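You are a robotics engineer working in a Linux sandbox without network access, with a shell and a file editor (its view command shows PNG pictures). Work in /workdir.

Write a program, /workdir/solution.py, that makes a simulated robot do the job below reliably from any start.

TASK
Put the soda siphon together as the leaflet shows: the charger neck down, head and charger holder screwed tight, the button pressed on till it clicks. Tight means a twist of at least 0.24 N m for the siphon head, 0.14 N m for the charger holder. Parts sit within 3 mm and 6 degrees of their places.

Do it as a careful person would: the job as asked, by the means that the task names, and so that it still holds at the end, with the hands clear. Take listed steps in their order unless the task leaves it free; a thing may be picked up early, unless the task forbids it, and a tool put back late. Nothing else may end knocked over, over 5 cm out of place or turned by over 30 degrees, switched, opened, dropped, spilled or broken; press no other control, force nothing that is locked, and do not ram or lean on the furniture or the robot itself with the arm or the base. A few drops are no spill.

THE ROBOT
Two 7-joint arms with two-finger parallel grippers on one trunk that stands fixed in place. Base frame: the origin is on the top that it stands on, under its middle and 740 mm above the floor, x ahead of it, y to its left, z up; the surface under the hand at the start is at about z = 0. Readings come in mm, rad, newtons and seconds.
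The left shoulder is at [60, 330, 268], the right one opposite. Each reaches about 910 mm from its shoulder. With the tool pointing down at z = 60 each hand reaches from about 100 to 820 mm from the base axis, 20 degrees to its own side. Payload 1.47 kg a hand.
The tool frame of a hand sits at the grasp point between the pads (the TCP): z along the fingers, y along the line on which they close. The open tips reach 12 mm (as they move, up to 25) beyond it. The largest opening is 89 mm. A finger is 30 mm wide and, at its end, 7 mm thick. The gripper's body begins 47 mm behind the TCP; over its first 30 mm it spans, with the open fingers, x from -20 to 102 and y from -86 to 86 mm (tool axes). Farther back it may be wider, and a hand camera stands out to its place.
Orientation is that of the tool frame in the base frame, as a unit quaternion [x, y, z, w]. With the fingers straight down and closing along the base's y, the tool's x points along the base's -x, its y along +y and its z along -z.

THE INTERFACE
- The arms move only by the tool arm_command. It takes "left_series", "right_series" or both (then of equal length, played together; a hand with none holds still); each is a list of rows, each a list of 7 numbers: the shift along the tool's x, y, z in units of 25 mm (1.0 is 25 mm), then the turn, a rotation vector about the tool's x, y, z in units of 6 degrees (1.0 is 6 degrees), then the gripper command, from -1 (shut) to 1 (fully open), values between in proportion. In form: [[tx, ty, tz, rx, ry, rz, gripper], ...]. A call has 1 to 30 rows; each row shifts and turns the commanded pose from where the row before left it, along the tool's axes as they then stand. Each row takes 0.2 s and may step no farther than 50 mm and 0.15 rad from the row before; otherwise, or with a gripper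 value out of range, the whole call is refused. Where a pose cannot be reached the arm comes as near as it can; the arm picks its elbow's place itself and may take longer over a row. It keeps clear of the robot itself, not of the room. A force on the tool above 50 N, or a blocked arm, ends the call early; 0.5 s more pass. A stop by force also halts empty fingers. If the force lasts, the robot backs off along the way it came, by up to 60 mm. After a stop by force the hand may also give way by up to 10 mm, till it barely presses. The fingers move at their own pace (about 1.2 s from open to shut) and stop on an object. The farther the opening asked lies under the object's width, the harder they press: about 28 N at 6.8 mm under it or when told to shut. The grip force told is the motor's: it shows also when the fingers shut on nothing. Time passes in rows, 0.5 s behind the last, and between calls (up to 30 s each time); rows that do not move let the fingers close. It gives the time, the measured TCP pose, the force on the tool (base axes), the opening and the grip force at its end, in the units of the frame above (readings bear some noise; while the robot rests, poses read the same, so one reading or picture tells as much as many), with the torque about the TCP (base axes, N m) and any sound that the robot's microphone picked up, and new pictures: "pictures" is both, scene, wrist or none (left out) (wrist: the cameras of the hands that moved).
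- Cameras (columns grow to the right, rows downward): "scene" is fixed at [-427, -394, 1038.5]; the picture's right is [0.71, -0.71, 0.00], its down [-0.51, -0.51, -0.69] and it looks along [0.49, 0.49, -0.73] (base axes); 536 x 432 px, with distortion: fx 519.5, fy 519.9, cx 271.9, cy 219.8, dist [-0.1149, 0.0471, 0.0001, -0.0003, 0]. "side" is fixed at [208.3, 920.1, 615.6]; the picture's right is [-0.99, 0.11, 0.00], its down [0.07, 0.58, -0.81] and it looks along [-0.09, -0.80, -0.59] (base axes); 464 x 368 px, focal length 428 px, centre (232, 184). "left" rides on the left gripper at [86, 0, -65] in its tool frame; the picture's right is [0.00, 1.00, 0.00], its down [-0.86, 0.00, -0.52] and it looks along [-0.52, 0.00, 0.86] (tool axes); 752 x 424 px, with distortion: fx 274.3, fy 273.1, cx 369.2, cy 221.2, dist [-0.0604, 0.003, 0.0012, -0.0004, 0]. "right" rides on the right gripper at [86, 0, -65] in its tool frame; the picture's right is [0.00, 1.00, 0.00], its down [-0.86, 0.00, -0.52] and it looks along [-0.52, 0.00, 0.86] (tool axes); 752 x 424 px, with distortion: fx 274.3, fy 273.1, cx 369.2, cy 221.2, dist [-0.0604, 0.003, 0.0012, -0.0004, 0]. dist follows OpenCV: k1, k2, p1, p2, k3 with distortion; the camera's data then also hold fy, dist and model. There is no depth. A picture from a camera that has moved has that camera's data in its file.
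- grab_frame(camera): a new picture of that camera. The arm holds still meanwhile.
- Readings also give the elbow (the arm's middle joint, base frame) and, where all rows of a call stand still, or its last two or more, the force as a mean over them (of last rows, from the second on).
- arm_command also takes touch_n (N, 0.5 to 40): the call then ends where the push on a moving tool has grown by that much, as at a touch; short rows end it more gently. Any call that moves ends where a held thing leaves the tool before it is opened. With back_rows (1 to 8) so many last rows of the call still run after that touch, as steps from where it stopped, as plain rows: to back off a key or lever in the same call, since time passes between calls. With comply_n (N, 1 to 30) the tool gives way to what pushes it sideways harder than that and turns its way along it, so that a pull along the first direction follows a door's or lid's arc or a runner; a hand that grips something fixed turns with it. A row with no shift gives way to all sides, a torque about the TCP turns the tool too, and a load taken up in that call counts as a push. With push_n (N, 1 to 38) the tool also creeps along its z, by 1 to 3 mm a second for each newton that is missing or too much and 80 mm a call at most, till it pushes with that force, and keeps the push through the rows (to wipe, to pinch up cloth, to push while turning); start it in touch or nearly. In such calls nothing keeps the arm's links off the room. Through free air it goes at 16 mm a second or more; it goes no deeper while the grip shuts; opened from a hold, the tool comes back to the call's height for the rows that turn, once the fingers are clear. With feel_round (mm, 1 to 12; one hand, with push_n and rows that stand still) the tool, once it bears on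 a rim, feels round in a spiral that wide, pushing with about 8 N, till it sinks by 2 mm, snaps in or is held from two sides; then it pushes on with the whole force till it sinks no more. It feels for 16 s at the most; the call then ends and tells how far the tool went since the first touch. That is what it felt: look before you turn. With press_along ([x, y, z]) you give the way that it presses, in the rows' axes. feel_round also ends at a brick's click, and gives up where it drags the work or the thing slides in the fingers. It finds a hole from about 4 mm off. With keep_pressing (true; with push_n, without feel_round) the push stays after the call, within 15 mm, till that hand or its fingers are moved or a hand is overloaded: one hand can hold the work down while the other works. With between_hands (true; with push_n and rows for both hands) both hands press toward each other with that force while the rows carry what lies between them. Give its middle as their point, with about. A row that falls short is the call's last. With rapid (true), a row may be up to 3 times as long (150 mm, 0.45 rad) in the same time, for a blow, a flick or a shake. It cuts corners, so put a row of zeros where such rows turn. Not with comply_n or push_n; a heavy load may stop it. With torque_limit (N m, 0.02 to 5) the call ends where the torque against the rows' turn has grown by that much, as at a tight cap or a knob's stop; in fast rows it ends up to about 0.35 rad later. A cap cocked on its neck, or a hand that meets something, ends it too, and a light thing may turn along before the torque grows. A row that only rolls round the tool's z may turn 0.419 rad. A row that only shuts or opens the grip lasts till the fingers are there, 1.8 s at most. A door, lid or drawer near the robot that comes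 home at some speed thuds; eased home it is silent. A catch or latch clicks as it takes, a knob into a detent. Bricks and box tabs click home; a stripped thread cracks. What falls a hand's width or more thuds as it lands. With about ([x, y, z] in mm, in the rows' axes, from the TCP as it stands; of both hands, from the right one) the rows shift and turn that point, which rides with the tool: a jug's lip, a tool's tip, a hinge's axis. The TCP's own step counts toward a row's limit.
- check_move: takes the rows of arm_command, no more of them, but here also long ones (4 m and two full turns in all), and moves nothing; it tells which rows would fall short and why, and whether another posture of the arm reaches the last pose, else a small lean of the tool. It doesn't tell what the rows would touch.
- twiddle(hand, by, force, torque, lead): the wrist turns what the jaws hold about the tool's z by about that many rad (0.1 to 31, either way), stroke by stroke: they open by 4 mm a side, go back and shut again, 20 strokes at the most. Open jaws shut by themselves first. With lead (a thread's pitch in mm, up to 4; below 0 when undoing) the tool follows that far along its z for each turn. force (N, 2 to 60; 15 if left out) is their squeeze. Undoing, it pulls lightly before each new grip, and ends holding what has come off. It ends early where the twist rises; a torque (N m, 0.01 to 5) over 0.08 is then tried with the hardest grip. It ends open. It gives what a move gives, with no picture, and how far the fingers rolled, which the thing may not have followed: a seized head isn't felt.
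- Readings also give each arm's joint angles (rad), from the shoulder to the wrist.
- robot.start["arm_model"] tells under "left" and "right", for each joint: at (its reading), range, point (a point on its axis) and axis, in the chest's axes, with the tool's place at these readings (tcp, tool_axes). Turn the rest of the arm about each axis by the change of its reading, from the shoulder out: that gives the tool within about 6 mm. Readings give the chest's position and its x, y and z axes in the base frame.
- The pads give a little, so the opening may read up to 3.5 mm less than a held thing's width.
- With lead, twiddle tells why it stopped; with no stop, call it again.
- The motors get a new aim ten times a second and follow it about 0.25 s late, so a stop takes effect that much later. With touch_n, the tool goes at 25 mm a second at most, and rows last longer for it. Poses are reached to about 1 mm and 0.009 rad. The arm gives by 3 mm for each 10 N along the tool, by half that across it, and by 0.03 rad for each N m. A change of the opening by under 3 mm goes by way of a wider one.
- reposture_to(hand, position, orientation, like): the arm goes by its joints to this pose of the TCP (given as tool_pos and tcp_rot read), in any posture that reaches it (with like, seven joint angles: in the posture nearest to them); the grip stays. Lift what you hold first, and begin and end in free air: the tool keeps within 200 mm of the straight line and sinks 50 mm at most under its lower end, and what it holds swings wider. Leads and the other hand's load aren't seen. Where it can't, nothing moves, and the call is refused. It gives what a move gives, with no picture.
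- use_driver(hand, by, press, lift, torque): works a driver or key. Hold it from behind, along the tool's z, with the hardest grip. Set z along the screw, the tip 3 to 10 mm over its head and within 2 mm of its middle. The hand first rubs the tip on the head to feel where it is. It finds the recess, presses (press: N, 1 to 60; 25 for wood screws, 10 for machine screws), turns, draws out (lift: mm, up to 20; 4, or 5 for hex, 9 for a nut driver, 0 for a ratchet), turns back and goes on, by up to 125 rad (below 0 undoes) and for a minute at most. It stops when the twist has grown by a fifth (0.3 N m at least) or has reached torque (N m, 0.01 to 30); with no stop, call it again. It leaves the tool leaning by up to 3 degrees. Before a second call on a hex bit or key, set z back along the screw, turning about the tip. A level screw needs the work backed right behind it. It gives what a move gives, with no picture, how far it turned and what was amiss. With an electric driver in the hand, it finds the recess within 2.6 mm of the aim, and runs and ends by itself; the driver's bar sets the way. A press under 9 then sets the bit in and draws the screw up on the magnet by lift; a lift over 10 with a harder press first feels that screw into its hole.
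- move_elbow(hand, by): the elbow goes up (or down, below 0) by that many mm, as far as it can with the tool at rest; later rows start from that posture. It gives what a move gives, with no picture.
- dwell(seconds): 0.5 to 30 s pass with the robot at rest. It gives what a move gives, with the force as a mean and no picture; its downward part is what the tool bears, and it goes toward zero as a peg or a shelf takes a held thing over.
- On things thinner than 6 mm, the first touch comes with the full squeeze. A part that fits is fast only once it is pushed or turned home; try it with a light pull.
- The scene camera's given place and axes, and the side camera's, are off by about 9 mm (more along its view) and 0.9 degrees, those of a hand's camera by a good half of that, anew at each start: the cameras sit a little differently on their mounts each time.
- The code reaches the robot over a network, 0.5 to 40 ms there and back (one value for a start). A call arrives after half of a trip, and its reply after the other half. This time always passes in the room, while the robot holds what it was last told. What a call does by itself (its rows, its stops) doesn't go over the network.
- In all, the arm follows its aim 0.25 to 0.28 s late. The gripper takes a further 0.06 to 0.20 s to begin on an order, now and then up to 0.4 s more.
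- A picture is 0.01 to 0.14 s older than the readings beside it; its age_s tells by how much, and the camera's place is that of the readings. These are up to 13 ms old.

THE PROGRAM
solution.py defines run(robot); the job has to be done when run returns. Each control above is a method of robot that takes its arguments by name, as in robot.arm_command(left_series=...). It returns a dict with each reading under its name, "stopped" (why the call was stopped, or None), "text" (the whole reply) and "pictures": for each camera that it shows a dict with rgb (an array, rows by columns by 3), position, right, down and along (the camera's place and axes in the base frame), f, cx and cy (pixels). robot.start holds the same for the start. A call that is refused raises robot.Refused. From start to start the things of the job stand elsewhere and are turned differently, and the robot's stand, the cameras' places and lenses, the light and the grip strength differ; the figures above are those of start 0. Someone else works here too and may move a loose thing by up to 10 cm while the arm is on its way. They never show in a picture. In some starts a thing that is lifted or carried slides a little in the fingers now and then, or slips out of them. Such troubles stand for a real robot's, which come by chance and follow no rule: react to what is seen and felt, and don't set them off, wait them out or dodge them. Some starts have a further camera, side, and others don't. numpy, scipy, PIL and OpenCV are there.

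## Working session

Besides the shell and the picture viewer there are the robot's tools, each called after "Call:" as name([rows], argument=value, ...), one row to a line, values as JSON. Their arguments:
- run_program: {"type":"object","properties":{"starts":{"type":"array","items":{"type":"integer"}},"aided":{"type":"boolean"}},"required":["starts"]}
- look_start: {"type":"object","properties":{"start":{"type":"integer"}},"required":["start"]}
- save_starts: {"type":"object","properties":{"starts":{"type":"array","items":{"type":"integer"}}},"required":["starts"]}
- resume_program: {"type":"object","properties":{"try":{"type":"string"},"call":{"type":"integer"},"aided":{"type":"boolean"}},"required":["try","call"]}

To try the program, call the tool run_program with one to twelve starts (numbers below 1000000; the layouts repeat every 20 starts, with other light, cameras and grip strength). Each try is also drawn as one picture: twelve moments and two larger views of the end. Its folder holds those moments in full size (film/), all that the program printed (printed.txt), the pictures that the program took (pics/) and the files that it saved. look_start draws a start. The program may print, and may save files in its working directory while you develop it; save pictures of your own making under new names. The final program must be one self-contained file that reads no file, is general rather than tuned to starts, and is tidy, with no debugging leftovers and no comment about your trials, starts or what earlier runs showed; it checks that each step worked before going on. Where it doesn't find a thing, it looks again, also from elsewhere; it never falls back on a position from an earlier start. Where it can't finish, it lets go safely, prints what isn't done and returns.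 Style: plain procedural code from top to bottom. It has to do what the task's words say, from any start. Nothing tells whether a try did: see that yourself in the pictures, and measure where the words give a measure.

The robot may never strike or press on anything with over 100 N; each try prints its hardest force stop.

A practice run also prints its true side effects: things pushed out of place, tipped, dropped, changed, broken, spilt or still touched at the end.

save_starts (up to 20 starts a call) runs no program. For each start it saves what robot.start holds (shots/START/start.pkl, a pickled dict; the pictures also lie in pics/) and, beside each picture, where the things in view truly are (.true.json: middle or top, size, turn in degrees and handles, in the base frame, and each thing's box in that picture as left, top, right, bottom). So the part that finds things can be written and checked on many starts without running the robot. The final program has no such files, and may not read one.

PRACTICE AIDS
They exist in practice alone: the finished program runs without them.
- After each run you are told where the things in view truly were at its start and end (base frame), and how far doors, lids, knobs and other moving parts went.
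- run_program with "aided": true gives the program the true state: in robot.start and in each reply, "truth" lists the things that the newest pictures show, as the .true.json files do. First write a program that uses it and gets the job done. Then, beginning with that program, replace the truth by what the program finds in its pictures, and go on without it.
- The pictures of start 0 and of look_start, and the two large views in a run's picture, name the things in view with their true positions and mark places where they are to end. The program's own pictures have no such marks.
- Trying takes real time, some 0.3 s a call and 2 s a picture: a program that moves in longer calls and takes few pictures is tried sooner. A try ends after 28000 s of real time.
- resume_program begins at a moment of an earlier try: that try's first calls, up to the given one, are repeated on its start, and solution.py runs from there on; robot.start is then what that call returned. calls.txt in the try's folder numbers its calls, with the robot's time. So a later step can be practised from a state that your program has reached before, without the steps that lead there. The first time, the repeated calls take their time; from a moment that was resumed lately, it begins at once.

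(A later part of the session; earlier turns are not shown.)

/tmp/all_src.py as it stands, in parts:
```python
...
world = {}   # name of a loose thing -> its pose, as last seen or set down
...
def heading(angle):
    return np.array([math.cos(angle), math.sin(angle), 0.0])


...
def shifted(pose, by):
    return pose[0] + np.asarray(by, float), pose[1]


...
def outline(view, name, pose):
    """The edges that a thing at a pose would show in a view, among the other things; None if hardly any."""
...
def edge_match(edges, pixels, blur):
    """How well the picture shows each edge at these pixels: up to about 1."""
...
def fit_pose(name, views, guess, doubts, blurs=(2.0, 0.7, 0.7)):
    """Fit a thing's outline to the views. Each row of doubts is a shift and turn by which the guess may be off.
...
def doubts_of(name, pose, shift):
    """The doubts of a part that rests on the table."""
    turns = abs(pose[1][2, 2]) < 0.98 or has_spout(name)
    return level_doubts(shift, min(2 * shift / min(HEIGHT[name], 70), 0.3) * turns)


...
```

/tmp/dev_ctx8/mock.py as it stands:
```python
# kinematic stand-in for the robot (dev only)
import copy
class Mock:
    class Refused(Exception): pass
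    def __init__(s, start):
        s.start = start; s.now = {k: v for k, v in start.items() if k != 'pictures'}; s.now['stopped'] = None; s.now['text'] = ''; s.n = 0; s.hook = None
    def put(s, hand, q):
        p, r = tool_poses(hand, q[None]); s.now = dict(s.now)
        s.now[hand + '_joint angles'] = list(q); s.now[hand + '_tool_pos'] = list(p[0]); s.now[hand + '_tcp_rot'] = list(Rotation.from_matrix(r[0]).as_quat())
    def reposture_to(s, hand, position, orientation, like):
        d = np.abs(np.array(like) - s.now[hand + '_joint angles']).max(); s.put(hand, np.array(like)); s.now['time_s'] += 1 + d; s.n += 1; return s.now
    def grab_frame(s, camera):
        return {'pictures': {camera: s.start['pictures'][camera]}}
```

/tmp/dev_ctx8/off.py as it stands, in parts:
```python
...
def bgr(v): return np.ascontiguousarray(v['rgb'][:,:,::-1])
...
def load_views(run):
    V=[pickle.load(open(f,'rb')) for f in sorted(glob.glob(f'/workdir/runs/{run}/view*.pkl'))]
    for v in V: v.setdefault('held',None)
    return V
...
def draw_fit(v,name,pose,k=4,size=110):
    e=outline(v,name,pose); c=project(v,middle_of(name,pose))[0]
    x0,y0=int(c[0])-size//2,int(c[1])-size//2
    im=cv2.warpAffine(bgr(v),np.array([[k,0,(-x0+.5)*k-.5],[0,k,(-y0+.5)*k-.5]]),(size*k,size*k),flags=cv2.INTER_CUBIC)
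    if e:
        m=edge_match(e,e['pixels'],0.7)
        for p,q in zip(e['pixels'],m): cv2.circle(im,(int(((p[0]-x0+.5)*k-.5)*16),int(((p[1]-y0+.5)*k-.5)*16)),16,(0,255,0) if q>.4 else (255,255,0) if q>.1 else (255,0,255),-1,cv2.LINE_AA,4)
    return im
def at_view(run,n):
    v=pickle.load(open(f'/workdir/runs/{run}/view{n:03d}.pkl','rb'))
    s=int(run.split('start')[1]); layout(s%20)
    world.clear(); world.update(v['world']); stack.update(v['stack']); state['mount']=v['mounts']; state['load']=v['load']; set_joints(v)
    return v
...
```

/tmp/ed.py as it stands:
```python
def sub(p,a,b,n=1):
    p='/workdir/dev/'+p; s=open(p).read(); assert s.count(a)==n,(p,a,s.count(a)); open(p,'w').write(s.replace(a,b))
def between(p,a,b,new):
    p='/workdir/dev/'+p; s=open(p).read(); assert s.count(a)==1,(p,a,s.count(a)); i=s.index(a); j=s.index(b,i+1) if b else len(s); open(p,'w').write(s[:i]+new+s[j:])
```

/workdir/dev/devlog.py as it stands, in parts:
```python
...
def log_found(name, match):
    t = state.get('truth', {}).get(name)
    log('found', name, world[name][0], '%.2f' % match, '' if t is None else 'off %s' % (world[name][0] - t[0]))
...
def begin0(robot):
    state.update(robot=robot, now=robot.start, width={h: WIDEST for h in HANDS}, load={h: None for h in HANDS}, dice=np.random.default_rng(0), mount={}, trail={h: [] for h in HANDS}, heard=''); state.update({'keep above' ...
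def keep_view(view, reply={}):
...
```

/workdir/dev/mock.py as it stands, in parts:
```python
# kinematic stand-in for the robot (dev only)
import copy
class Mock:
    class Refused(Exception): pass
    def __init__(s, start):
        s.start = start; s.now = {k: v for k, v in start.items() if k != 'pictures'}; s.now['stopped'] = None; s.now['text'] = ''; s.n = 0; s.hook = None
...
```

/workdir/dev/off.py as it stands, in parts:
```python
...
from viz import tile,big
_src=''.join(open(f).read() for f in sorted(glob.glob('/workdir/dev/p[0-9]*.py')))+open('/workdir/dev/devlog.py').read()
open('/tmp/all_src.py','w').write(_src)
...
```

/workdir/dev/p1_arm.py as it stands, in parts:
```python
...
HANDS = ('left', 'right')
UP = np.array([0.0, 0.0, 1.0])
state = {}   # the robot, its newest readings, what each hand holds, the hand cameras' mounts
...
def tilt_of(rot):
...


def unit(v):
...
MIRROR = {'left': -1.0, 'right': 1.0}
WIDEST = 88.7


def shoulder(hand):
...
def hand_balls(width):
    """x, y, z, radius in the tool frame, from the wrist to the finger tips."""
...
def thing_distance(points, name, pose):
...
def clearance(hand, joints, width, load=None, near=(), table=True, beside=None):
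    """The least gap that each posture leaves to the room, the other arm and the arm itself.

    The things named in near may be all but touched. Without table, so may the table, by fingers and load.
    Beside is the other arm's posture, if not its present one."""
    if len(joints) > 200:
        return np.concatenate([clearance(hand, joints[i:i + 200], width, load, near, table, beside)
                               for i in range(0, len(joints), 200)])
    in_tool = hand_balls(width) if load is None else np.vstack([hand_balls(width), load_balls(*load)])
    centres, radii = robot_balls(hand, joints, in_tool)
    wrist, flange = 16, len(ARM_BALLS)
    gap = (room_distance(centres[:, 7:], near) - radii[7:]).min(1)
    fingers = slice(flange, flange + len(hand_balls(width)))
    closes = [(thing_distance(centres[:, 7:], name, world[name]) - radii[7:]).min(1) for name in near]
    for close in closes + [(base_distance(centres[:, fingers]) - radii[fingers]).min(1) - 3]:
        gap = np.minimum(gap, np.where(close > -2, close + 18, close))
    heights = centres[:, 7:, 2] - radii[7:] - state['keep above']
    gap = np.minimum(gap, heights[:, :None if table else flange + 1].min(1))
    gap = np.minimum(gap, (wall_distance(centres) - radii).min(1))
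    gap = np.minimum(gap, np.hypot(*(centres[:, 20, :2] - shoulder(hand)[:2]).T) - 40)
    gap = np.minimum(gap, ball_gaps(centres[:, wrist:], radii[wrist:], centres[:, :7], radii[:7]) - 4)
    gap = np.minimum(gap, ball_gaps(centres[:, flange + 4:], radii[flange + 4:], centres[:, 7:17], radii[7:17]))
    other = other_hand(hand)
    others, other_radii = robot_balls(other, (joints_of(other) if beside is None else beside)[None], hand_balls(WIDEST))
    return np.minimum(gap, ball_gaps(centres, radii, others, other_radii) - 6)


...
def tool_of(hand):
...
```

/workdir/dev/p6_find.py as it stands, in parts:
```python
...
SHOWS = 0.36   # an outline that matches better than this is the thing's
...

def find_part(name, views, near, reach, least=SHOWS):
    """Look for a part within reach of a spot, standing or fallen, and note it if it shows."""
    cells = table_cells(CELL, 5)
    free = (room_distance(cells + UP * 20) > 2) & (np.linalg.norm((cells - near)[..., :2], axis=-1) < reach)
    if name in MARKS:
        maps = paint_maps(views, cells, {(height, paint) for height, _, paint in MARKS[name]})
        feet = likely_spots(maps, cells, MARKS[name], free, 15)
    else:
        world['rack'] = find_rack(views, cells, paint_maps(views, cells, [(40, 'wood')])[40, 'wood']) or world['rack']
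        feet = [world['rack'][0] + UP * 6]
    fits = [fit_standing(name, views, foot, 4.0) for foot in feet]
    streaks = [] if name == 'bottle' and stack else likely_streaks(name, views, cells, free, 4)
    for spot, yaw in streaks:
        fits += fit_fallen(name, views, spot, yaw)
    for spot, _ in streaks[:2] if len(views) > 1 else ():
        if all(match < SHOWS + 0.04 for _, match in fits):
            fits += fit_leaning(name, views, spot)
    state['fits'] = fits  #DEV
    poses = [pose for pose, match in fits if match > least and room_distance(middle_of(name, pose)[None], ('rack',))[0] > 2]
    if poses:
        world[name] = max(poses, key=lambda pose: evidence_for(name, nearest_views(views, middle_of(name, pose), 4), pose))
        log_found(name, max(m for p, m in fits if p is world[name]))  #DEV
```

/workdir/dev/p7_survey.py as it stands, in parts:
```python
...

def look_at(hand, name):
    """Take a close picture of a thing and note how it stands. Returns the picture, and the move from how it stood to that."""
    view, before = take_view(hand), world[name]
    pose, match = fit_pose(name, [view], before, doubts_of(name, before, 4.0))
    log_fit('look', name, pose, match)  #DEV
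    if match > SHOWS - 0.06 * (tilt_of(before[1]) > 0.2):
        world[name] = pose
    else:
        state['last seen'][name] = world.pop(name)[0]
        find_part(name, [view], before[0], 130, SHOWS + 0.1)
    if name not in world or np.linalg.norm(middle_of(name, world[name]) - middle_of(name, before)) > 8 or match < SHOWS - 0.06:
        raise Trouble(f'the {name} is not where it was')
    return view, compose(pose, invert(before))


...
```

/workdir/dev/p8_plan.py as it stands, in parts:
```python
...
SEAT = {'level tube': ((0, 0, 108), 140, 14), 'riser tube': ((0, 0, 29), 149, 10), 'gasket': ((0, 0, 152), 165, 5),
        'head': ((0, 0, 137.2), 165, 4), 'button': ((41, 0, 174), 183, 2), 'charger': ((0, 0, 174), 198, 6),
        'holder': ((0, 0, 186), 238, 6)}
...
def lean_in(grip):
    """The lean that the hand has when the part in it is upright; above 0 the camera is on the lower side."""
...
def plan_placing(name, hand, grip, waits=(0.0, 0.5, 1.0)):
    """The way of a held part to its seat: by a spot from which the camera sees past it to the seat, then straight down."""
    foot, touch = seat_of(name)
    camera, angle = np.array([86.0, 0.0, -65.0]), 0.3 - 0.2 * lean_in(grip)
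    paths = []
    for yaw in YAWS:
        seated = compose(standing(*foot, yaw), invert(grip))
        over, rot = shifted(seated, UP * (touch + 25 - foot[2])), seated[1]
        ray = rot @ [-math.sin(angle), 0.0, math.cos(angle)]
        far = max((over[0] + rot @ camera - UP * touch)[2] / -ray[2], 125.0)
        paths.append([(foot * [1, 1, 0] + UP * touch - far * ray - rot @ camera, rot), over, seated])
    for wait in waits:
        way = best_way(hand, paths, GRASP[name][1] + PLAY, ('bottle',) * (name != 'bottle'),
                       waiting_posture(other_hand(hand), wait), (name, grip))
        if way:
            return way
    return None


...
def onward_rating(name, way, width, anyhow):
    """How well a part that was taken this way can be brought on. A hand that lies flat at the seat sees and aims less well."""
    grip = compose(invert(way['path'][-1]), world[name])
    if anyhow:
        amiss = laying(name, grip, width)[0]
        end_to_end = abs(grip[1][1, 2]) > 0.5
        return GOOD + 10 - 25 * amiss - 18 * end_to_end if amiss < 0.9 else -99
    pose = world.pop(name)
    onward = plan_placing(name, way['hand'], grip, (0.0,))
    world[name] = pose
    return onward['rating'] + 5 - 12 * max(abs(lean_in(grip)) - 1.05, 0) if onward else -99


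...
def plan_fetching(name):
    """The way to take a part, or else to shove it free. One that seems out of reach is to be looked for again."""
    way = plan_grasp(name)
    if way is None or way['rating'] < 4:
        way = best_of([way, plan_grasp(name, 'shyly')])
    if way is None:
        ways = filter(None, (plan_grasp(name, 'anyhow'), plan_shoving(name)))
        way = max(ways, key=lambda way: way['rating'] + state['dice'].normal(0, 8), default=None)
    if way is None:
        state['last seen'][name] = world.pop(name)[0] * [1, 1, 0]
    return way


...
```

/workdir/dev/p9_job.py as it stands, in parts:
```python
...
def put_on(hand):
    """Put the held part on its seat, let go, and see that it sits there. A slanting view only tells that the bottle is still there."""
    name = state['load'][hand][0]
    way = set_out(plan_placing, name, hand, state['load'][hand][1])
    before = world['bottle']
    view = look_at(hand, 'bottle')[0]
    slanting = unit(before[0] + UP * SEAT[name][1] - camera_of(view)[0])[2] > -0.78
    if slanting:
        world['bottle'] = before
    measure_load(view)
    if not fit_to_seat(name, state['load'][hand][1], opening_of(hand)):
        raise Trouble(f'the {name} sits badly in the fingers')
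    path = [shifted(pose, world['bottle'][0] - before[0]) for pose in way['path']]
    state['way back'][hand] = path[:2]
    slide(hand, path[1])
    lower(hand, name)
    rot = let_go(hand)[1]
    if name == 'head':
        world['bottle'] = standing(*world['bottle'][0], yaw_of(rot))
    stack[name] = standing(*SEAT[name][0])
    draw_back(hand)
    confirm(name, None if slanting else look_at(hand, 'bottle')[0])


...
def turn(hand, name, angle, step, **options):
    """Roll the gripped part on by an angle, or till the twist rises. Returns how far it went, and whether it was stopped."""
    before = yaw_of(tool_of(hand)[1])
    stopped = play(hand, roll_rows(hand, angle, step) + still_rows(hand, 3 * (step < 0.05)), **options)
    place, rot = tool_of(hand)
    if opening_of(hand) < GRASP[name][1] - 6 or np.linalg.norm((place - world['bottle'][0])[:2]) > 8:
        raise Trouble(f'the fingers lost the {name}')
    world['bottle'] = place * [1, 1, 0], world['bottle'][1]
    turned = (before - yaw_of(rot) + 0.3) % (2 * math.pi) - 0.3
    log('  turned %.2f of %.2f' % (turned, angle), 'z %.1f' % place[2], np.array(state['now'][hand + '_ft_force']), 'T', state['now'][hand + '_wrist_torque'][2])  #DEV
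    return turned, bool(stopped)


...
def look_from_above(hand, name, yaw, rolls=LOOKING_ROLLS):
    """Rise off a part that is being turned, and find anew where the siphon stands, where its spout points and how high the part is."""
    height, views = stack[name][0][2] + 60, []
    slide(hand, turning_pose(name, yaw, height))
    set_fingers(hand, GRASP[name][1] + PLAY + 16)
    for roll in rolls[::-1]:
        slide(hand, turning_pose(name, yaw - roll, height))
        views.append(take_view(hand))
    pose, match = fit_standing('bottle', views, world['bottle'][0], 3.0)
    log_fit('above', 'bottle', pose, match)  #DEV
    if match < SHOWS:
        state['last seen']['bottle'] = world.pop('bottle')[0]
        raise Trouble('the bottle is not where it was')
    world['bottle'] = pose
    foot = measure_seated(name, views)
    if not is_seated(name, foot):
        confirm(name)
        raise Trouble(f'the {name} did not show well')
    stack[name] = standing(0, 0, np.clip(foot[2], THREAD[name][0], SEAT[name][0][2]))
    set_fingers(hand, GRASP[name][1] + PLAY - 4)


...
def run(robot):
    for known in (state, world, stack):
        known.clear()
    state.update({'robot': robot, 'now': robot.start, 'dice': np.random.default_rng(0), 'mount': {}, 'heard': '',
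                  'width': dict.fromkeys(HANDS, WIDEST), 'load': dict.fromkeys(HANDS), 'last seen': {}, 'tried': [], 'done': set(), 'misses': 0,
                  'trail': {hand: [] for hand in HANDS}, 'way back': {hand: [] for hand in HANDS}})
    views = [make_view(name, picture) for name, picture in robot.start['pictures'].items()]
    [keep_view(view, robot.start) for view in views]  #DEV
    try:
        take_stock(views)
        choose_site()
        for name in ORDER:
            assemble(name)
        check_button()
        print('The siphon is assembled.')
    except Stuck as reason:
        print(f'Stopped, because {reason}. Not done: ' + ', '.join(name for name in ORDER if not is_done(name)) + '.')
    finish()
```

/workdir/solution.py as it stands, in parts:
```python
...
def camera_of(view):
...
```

```bash
cd /workdir; cat > /tmp/t80.py <<'E'
exec(open('/workdir/dev/off.py').read())
V=load_views('039_start24')
ims=[]
for v in V:
    if v['held'] and v['held'][0]=='button' and 1150<v['t']<1240:
        print(v['n'],v['t'],v['name'], [ (t['name'],t['centre'],t['yaw'],t['tilt']) for t in v['raw truth'] if t['name'] in ('push button','siphon head')])
        w=at_view('039_start24',v['n'])
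        pose,m=fit_pose('bottle',[w],world['bottle'],doubts_of('bottle',world['bottle'],4.0)); print(pose[0],m)
        for d in (15,30,50):
            print(d,[round(fit_pose('bottle',[w],shifted(world['bottle'],d*heading(a)),doubts_of('bottle',world['bottle'],4.0))[1],2) for a in np.arange(8)*math.pi/4])
        ims.append(draw_fit(w,'bottle',pose,2,300))
cv2.imwrite('/workdir/v/a.png',np.hstack(ims[:2]))
E
python /tmp/t80.py
```

```text
81 1156.7 right [('siphon head', [140.0, 94.0, 163.0], -142.0, 0), ('push button', [143.0, 98.0, 258.0], -147.0, 1)]
[159.95 110.03   0.  ] 0.32173688977276105
15 [np.float64(0.04), np.float64(0.11), np.float64(0.06), np.float64(0.17), np.float64(0.09), np.float64(0.16), np.float64(0.0), np.float64(0.06)]
30 [np.float64(0.06), np.float64(0.05), np.float64(0.1), np.float64(0.19), np.float64(0.06), np.float64(0.2), np.float64(0.11), np.float64(0.09)]
50 [np.float64(0.08), np.float64(0.19), np.float64(0.04), np.float64(0.05), np.float64(0.08), np.float64(0.15), np.float64(0.07), np.float64(0.07)]
87 1198.2 right [('siphon head', [140.0, 94.0, 163.0], -142.0, 0), ('push button', [144.0, 97.0, 258.0], -147.0, 1)]
[159.68 109.56   0.  ] 0.3633205759763716
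15 [np.float64(0.02), np.float64(0.1), np.float64(0.05), np.float64(0.17), np.float64(0.09), np.float64(0.17), np.float64(0.02), np.float64(0.05)]
30 [np.float64(0.06), np.float64(0.05), np.float64(0.01), np.float64(0.24), np.float64(0.07), np.float64(0.2), np.float64(0.12), np.float64(0.1)]
50 [np.float64(0.09), np.float64(0.15), np.float64(0.06), np.float64(0.05), np.float64(0.05), np.float64(0.15), np.float64(0.07), np.float64(0.05)]
88 1230.5 right [('siphon head', [140.0, 94.0, 163.0], -142.0, 0), ('push button', [144.0, 98.0, 255.0], -147.0, 4)]
[159.88 110.07   0.  ] 0.3134865212963707
15 [np.float64(0.07), np.float64(0.06), np.float64(0.05), np.float64(0.19), np.float64(0.09), np.float64(0.18), np.float64(0.0), np.float64(0.03)]
30 [np.float64(0.07), np.float64(0.05), np.float64(0.04), np.float64(0.25), np.float64(0.07), np.float64(0.21), np.float64(0.11), np.float64(0.09)]
50 [np.float64(0.07), np.float64(0.18), np.float64(0.27), np.float64(0.1), np.float64(0.06), np.float64(0.11), np.float64(0.06), np.float64(0.07)]
```

View /workdir/v/a.png

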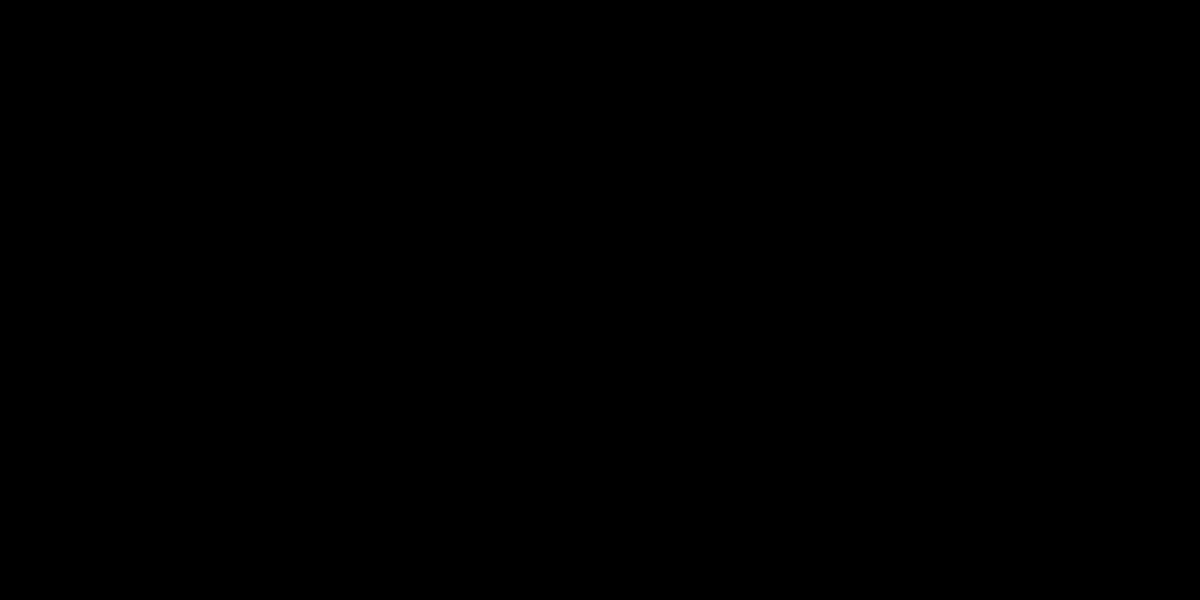

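```bash
cd /workdir; cat > /tmp/t80.py <<'E'
exec(open('/workdir/dev/off.py').read())
ims=[]
for n in (81,87):
        w=at_view('039_start24',n)
        pose,m=fit_pose('bottle',[w],world['bottle'],doubts_of('bottle',world['bottle'],4.0)); print(pose[0],m)
        im=cv2.resize(bgr(w),None,fx=1.5,fy=1.5,interpolation=cv2.INTER_CUBIC)
        e=outline(w,'bottle',pose); mm=edge_match(e,e['pixels'],0.7)
        if n==81:
          for p,q in zip(e['pixels'],mm): cv2.circle(im,(int(p[0]*1.5),int(p[1]*1.5)),1,(0,255,0) if q>.4 else (255,255,0) if q>.1 else (255,0,255),-1)
        ims.append(im)
cv2.imwrite('/workdir/v/a.png',np.vstack(ims[:2]))
E
python /tmp/t80.py
```

```text
[159.95 110.03   0.  ] 0.32173688977276105
[159.68 109.56   0.  ] 0.3633205759763716
```

View /workdir/v/a.png

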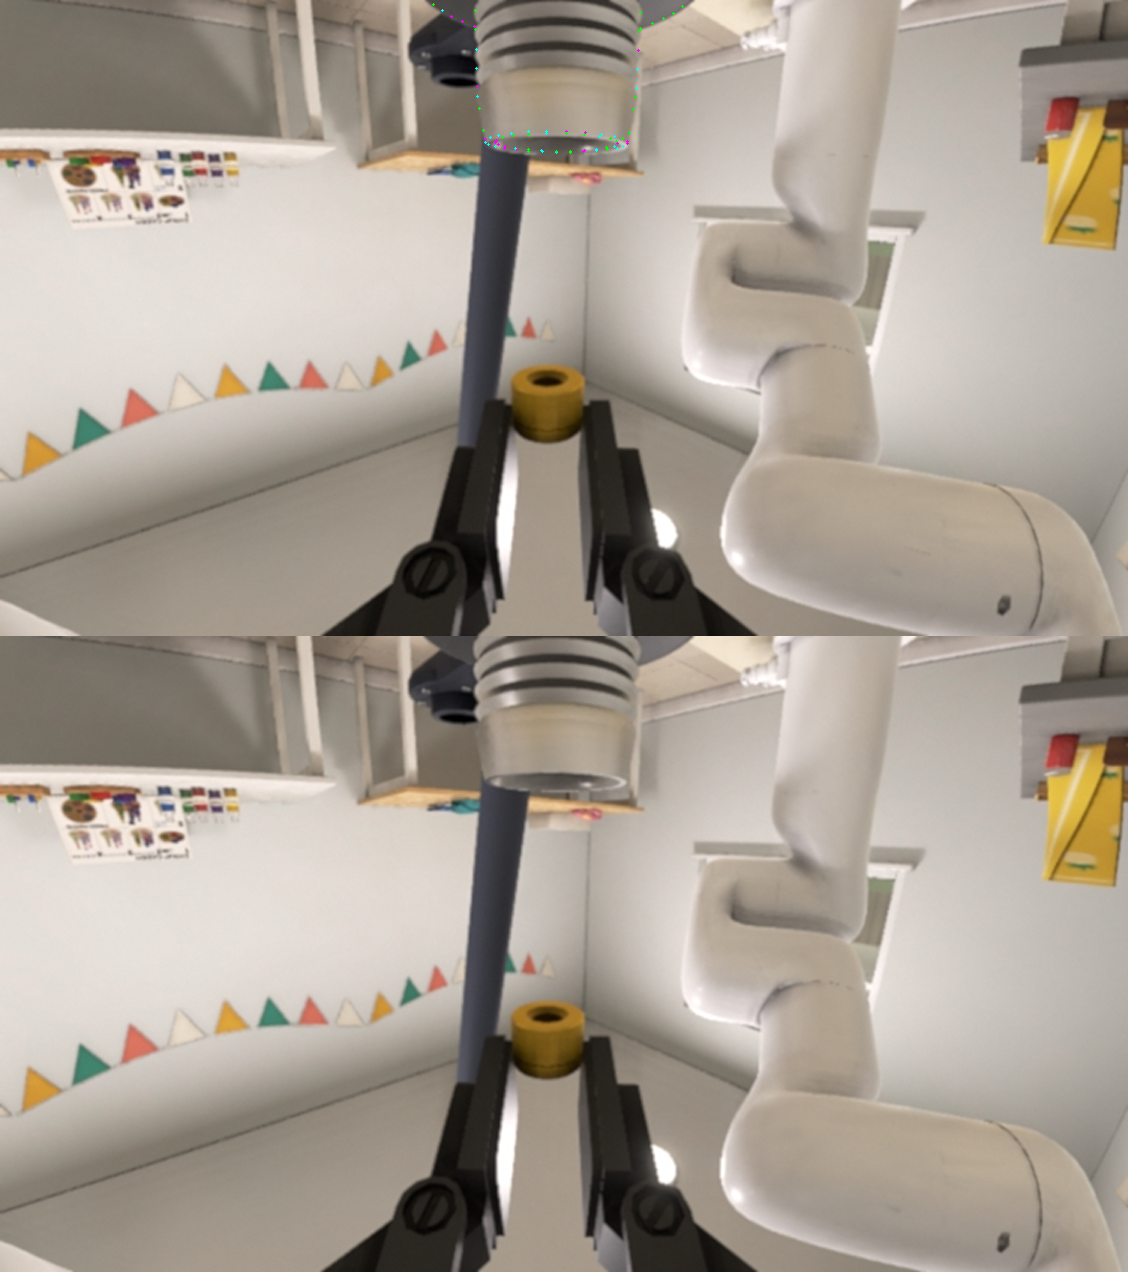

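```bash
cd /workdir; cat /tmp/ed.py; grep -n "86" dev/p2_camera.py dev/p4_shapes.py | head; sed -n 1,75p dev/p2_camera.py
```

```text
def sub(p,a,b,n=1):
    p='/workdir/dev/'+p; s=open(p).read(); assert s.count(a)==n,(p,a,s.count(a)); open(p,'w').write(s.replace(a,b))
def between(p,a,b,new):
    p='/workdir/dev/'+p; s=open(p).read(); assert s.count(a)==1,(p,a,s.count(a)); i=s.index(a); j=s.index(b,i+1) if b else len(s); open(p,'w').write(s[:i]+new+s[j:])


# ---------------------------------------------------------------- cameras

def make_view(name, picture):
    """A picture with its camera's data. The true place of a camera is its told one times its mount."""
    told = (np.array(picture['position'], float),
            Rotation.from_matrix(np.array([picture['right'], picture['down'], picture['along']]).T).as_matrix())
    lens = np.array([[picture['f'], 0, picture['cx']], [0, picture.get('fy', picture['f']), picture['cy']], [0, 0, 1]])
    view = {'name': name, 'rgb': np.asarray(picture['rgb'], np.uint8), 'told': told, 'lens': lens,
            'dist': np.array(picture.get('dist', np.zeros(5)), float), 'size': np.shape(picture['rgb'])[:2],
            'joints': {hand: joints_of(hand) for hand in HANDS}, 'openings': {hand: opening_of(hand) for hand in HANDS}}
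    if name in HANDS:
        view['tool'], view['held'] = tool_of(name), state['load'][name]
        state.setdefault(name + ' view', view)
    return view


def planned_view(hand, joints, tool):
    """What the hand's camera would be from another posture."""
    known = state[hand + ' view']
    view = {key: known[key] for key in ('name', 'lens', 'dist', 'size')}
    view.update(tool=tool, told=compose(tool, compose(invert(known['tool']), known['told'])),
                joints={hand: joints, other_hand(hand): joints_of(other_hand(hand))},
                openings={hand: opening_of(hand) for hand in HANDS})
    return view


def take_view(name):
    reply = state['robot'].grab_frame(camera=name)
    view = make_view(name, reply['pictures'][name])
    keep_view(view, reply)  #DEV
    return view


def camera_of(view):
    mount = state['mount'].get(view['name'])
    return view['told'] if mount is None else compose(view['told'], mount)


def project(view, points):
    """Pixels of points, and which of them lie in the picture."""
    place, rot = camera_of(view)
    local = (points - place) @ rot
    depth = np.maximum(local[..., 2], 1e-3)
    x, y = np.clip(local[..., 0] / depth, -3, 3), np.clip(local[..., 1] / depth, -3, 3)
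    k1, k2, p1, p2, k3 = view['dist']
    r2 = x * x + y * y
    swell = 1 + r2 * (k1 + r2 * (k2 + r2 * k3))
    lens = view['lens']
    u = lens[0, 0] * (x * swell + 2 * p1 * x * y + p2 * (r2 + 2 * x * x)) + lens[0, 2]
    v = lens[1, 1] * (y * swell + p1 * (r2 + 2 * y * y) + 2 * p2 * x * y) + lens[1, 2]
    rows, columns = view['size']
    inside = (local[..., 2] > 5) & (r2 < 3.5) & (u > 1) & (u < columns - 2) & (v > 1) & (v < rows - 2)
    return np.stack([u, v], -1), inside


def lens_rays(view, pixels):
    """Directions of pixels in the camera's own axes."""
    flat = cv2.undistortPointsIter(np.array(pixels, float).reshape(-1, 1, 2), view['lens'], view['dist'], None, None,
                                   (cv2.TERM_CRITERIA_COUNT, 20, 0)).reshape(-1, 2)
    return unit(np.column_stack([flat, np.ones(len(flat))]))


def on_level(view, pixels, height):
    """Where the pixels' rays meet a level plane."""
    place, rot = camera_of(view)
    rays = lens_rays(view, pixels) @ rot.T
    return place + rays * ((height - place[2]) / np.minimum(rays[:, 2], -1e-3))[:, None]


def sample(image, pixels):
    """Values of an image between its pixels."""
    flat = pixels.reshape(-1, 2).astype(np.float32)
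    grid = np.pad(flat, ((0, -len(flat) % 1024), (0, 0))).reshape(-1, 1024, 2)
```

```bash
cd /workdir; cp -r dev /tmp/dev_bak2; cat > /tmp/e1.py <<'E'
exec(open('/tmp/ed.py').read())
sub('p1_arm.py',"WIDEST = 88.7\n","WIDEST = 88.7\nCAMERA_PLACE = np.array([86.0, 0.0, -65.0])   # in the tool frame\n")
sub('p1_arm.py',"""    fingers = slice(flange, flange + len(hand_balls(width)))
""","""    if state['missed']:
        gap = np.minimum(gap, (thing_distance(centres, 'bottle', state['missed']) - radii).min(1))
    fingers = slice(flange, flange + len(hand_balls(width)))
""")
sub('p6_find.py',"""def find_part(name, views, near, reach, least=SHOWS):""","""def lose(name):
    \"\"\"Note that a thing has to be looked for. Till the bottle is found, the arms keep clear of where it stood.\"\"\"
    pose = world.pop(name)
    state['last seen'][name], state['missed'] = pose[0], pose if name == 'bottle' else None


def find_part(name, views, near, reach, least=SHOWS):""")
sub('p6_find.py',"""        log_found(name, max(m for p, m""","""        state['missed'] = None
        log_found(name, max(m for p, m""")
sub('p7_survey.py',"def look_at(hand, name):","def look_at(hand, name, least=SHOWS):")
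sub('p7_survey.py',"    if match > SHOWS - 0.06 * (tilt_of(before[1]) > 0.2):","    if match > least - 0.06 * (tilt_of(before[1]) > 0.2):")
sub('p7_survey.py',"        state['last seen'][name] = world.pop(name)[0]\n","        lose(name)\n")
sub('p7_survey.py',"> 8 or match < SHOWS - 0.06:","> 8 or match < least - 0.06:")
sub('p8_plan.py',"""    camera, angle = np.array([86.0, 0.0, -65.0]), 0.3 - 0.2 * lean_in(grip)
    paths = []
""","""    angle, paths = 0.3 - 0.2 * lean_in(grip), []
""")
sub('p8_plan.py',"(over[0] + rot @ camera - UP * touch)","(over[0] + rot @ CAMERA_PLACE - UP * touch)")
sub('p8_plan.py',"far * ray - rot @ camera, rot)","far * ray - rot @ CAMERA_PLACE, rot)")
sub('p8_plan.py',"""    return onward['rating'] + 5 - 12 * max(abs(lean_in(grip)) - 1.05, 0) if onward else -99""",
"""    lean = lean_in(grip)
    return onward['rating'] + 5 - 12 * max(-lean - 1.05, 0) - 25 * max(lean - 0.85, 0) if onward else -99""")
sub('p8_plan.py',"""        state['last seen'][name] = world.pop(name)[0] * [1, 1, 0]
""","""        lose(name)
        state['last seen'][name] = state['last seen'][name] * [1, 1, 0]
""")
sub('p9_job.py',"""    view = look_at(hand, 'bottle')[0]
    slanting = unit(before[0] + UP * SEAT[name][1] - camera_of(view)[0])[2] > -0.78
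""","""    place, rot = tool_of(hand)
    slanting = unit(before[0] + UP * SEAT[name][1] - place - rot @ CAMERA_PLACE)[2] > -0.78
    view = look_at(hand, 'bottle', SHOWS - 0.09 * slanting)[0]
""")
sub('p9_job.py',"""        state['last seen']['bottle'] = world.pop('bottle')[0]
""","""        lose('bottle')
""")
between('p9_job.py',"    state.update({'robot': robot","    views = [make_view","""    state.update({'robot': robot, 'now': robot.start, 'dice': np.random.default_rng(0), 'mount': {}, 'heard': '',
                  'width': dict.fromkeys(HANDS, WIDEST), 'load': dict.fromkeys(HANDS),
                  'trail': {hand: [] for hand in HANDS}, 'way back': {hand: [] for hand in HANDS},
                  'last seen': {}, 'missed': None, 'tried': [], 'misses': 0, 'done': set()})
""")
sub('devlog.py',"'keep above': 0.0, 'tried'","'keep above': 0.0, 'missed': None, 'tried'")
E
python /tmp/e1.py; sh dev/mkfinal.sh; python /tmp/undef.py solution.py; awk 'length>140{print FILENAME": "FNR": "length}' dev/p*.py; grep -n "log\|DEV" solution.py | head; cat /tmp/t54.py
```

```text
unused: ['run']
dev/p1_arm.py: 178: 148
dev/p1_arm.py: 615: 176
dev/p8_plan.py: 282: 143
dev/p9_job.py: 95: 160
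dev/p9_job.py: 240: 167
791:    logs = cv2.GaussianBlur(np.log(view['rgb'].astype(np.float32) + 12), (0, 0), 1.5)
792:    yellow = logs @ np.array([0.5, 0.5, -1.0], np.float32)
798:    inside = sample(logs, pixels + 4 * inward)
974:# from logarithms of red, green and blue to lightness, redness and yellowness
977:PAINT_TINTS = np.log(np.array(list(PAINTS.values())) + DARK) @ TINTS.T
981:    return cv2.transform(np.log(cv2.GaussianBlur(view['rgb'].astype(np.float32), (0, 0), blur) + DARK), TINTS)
import sys; sys.path.insert(0,'/workdir/dev')
exec(open('/workdir/dev/off.py').read())
log=lambda *a:None
fr=find_route; stats=[]
def find_route(hand,goal,w,l):
    t=time.time(); r=fr(hand,goal,w,l); stats.append('%s/%.1f/%.0fs'%(len(r),route_length([joints_of(hand)]+r),time.time()-t) if r else 'NONE %.0fs'%(time.time()-t)); return r
in_reach=lambda *a:True
set_fingers=lambda h,w:state['now'].__setitem__(h+'_opening',w)
def go(h,q): state['robot'].now=state['now']; state['robot'].put(h,q); state['now']=state['robot'].now
rp=Mock.reposture_to
def rp2(s,**k): s.now=dict(state['now'],stopped=None,text=''); return rp(s,**k)
Mock.reposture_to=rp2
for s in map(int,sys.argv[1:]):
    layout(s); state['now']=dict(state['robot'].now); state['now']['text']=''
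    for h in HANDS: go(h,park_postures(h)[0])
    t0=time.time(); choose_site(); print('== layout',s,'site',state['site'],'%.0fs'%(time.time()-t0),flush=True)
    for name in (['bottle'] if state['site'] is not None else [])+list(ORDER):
        stats.clear(); t0=time.time()
        try:
            way=set_out(plan_fetching,name); state['tried'].clear(); h=way['hand']
            grip=compose(invert(way['path'][-1]),world.pop(name)); state['load'][h]=name,grip; state['now'][h+'_opening']=way['part']
            txt='%s r%.0f lean %.2f'%(h[0],way['rating'],lean_in(grip))
            w2=set_out(plan_placing,name,h,grip); state['tried'].clear(); state['load'][h]=None
            go(h,w2['postures'][1]+0)
            if name=='bottle': world[name]=standing(*state['site']); state['site']=None
            else: stack[name]=standing(*SEAT[name][0])
            go(h,w2['postures'][0])
            if name in THREAD:
                w3=set_out(plan_screwing,name); state['tried'].clear(); txt+=' screw %s r%.0f'%(w3['hand'][0],w3['rating'])
                if w3['hold']:
                    w4=set_out(plan_hold,other_hand(w3['hand']),w3['postures'][1]); state['tried'].clear(); txt+=' hold'
                state['done'].add(name)
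        except Trouble as e:
            txt='TROUBLE'; world.pop(name,None); stack[name]=standing(*SEAT[name][0]); state['load']=dict.fromkeys(HANDS)
        print('  ',name,txt,' '.join(stats),'%.0fs'%(time.time()-t0),flush=True)
```

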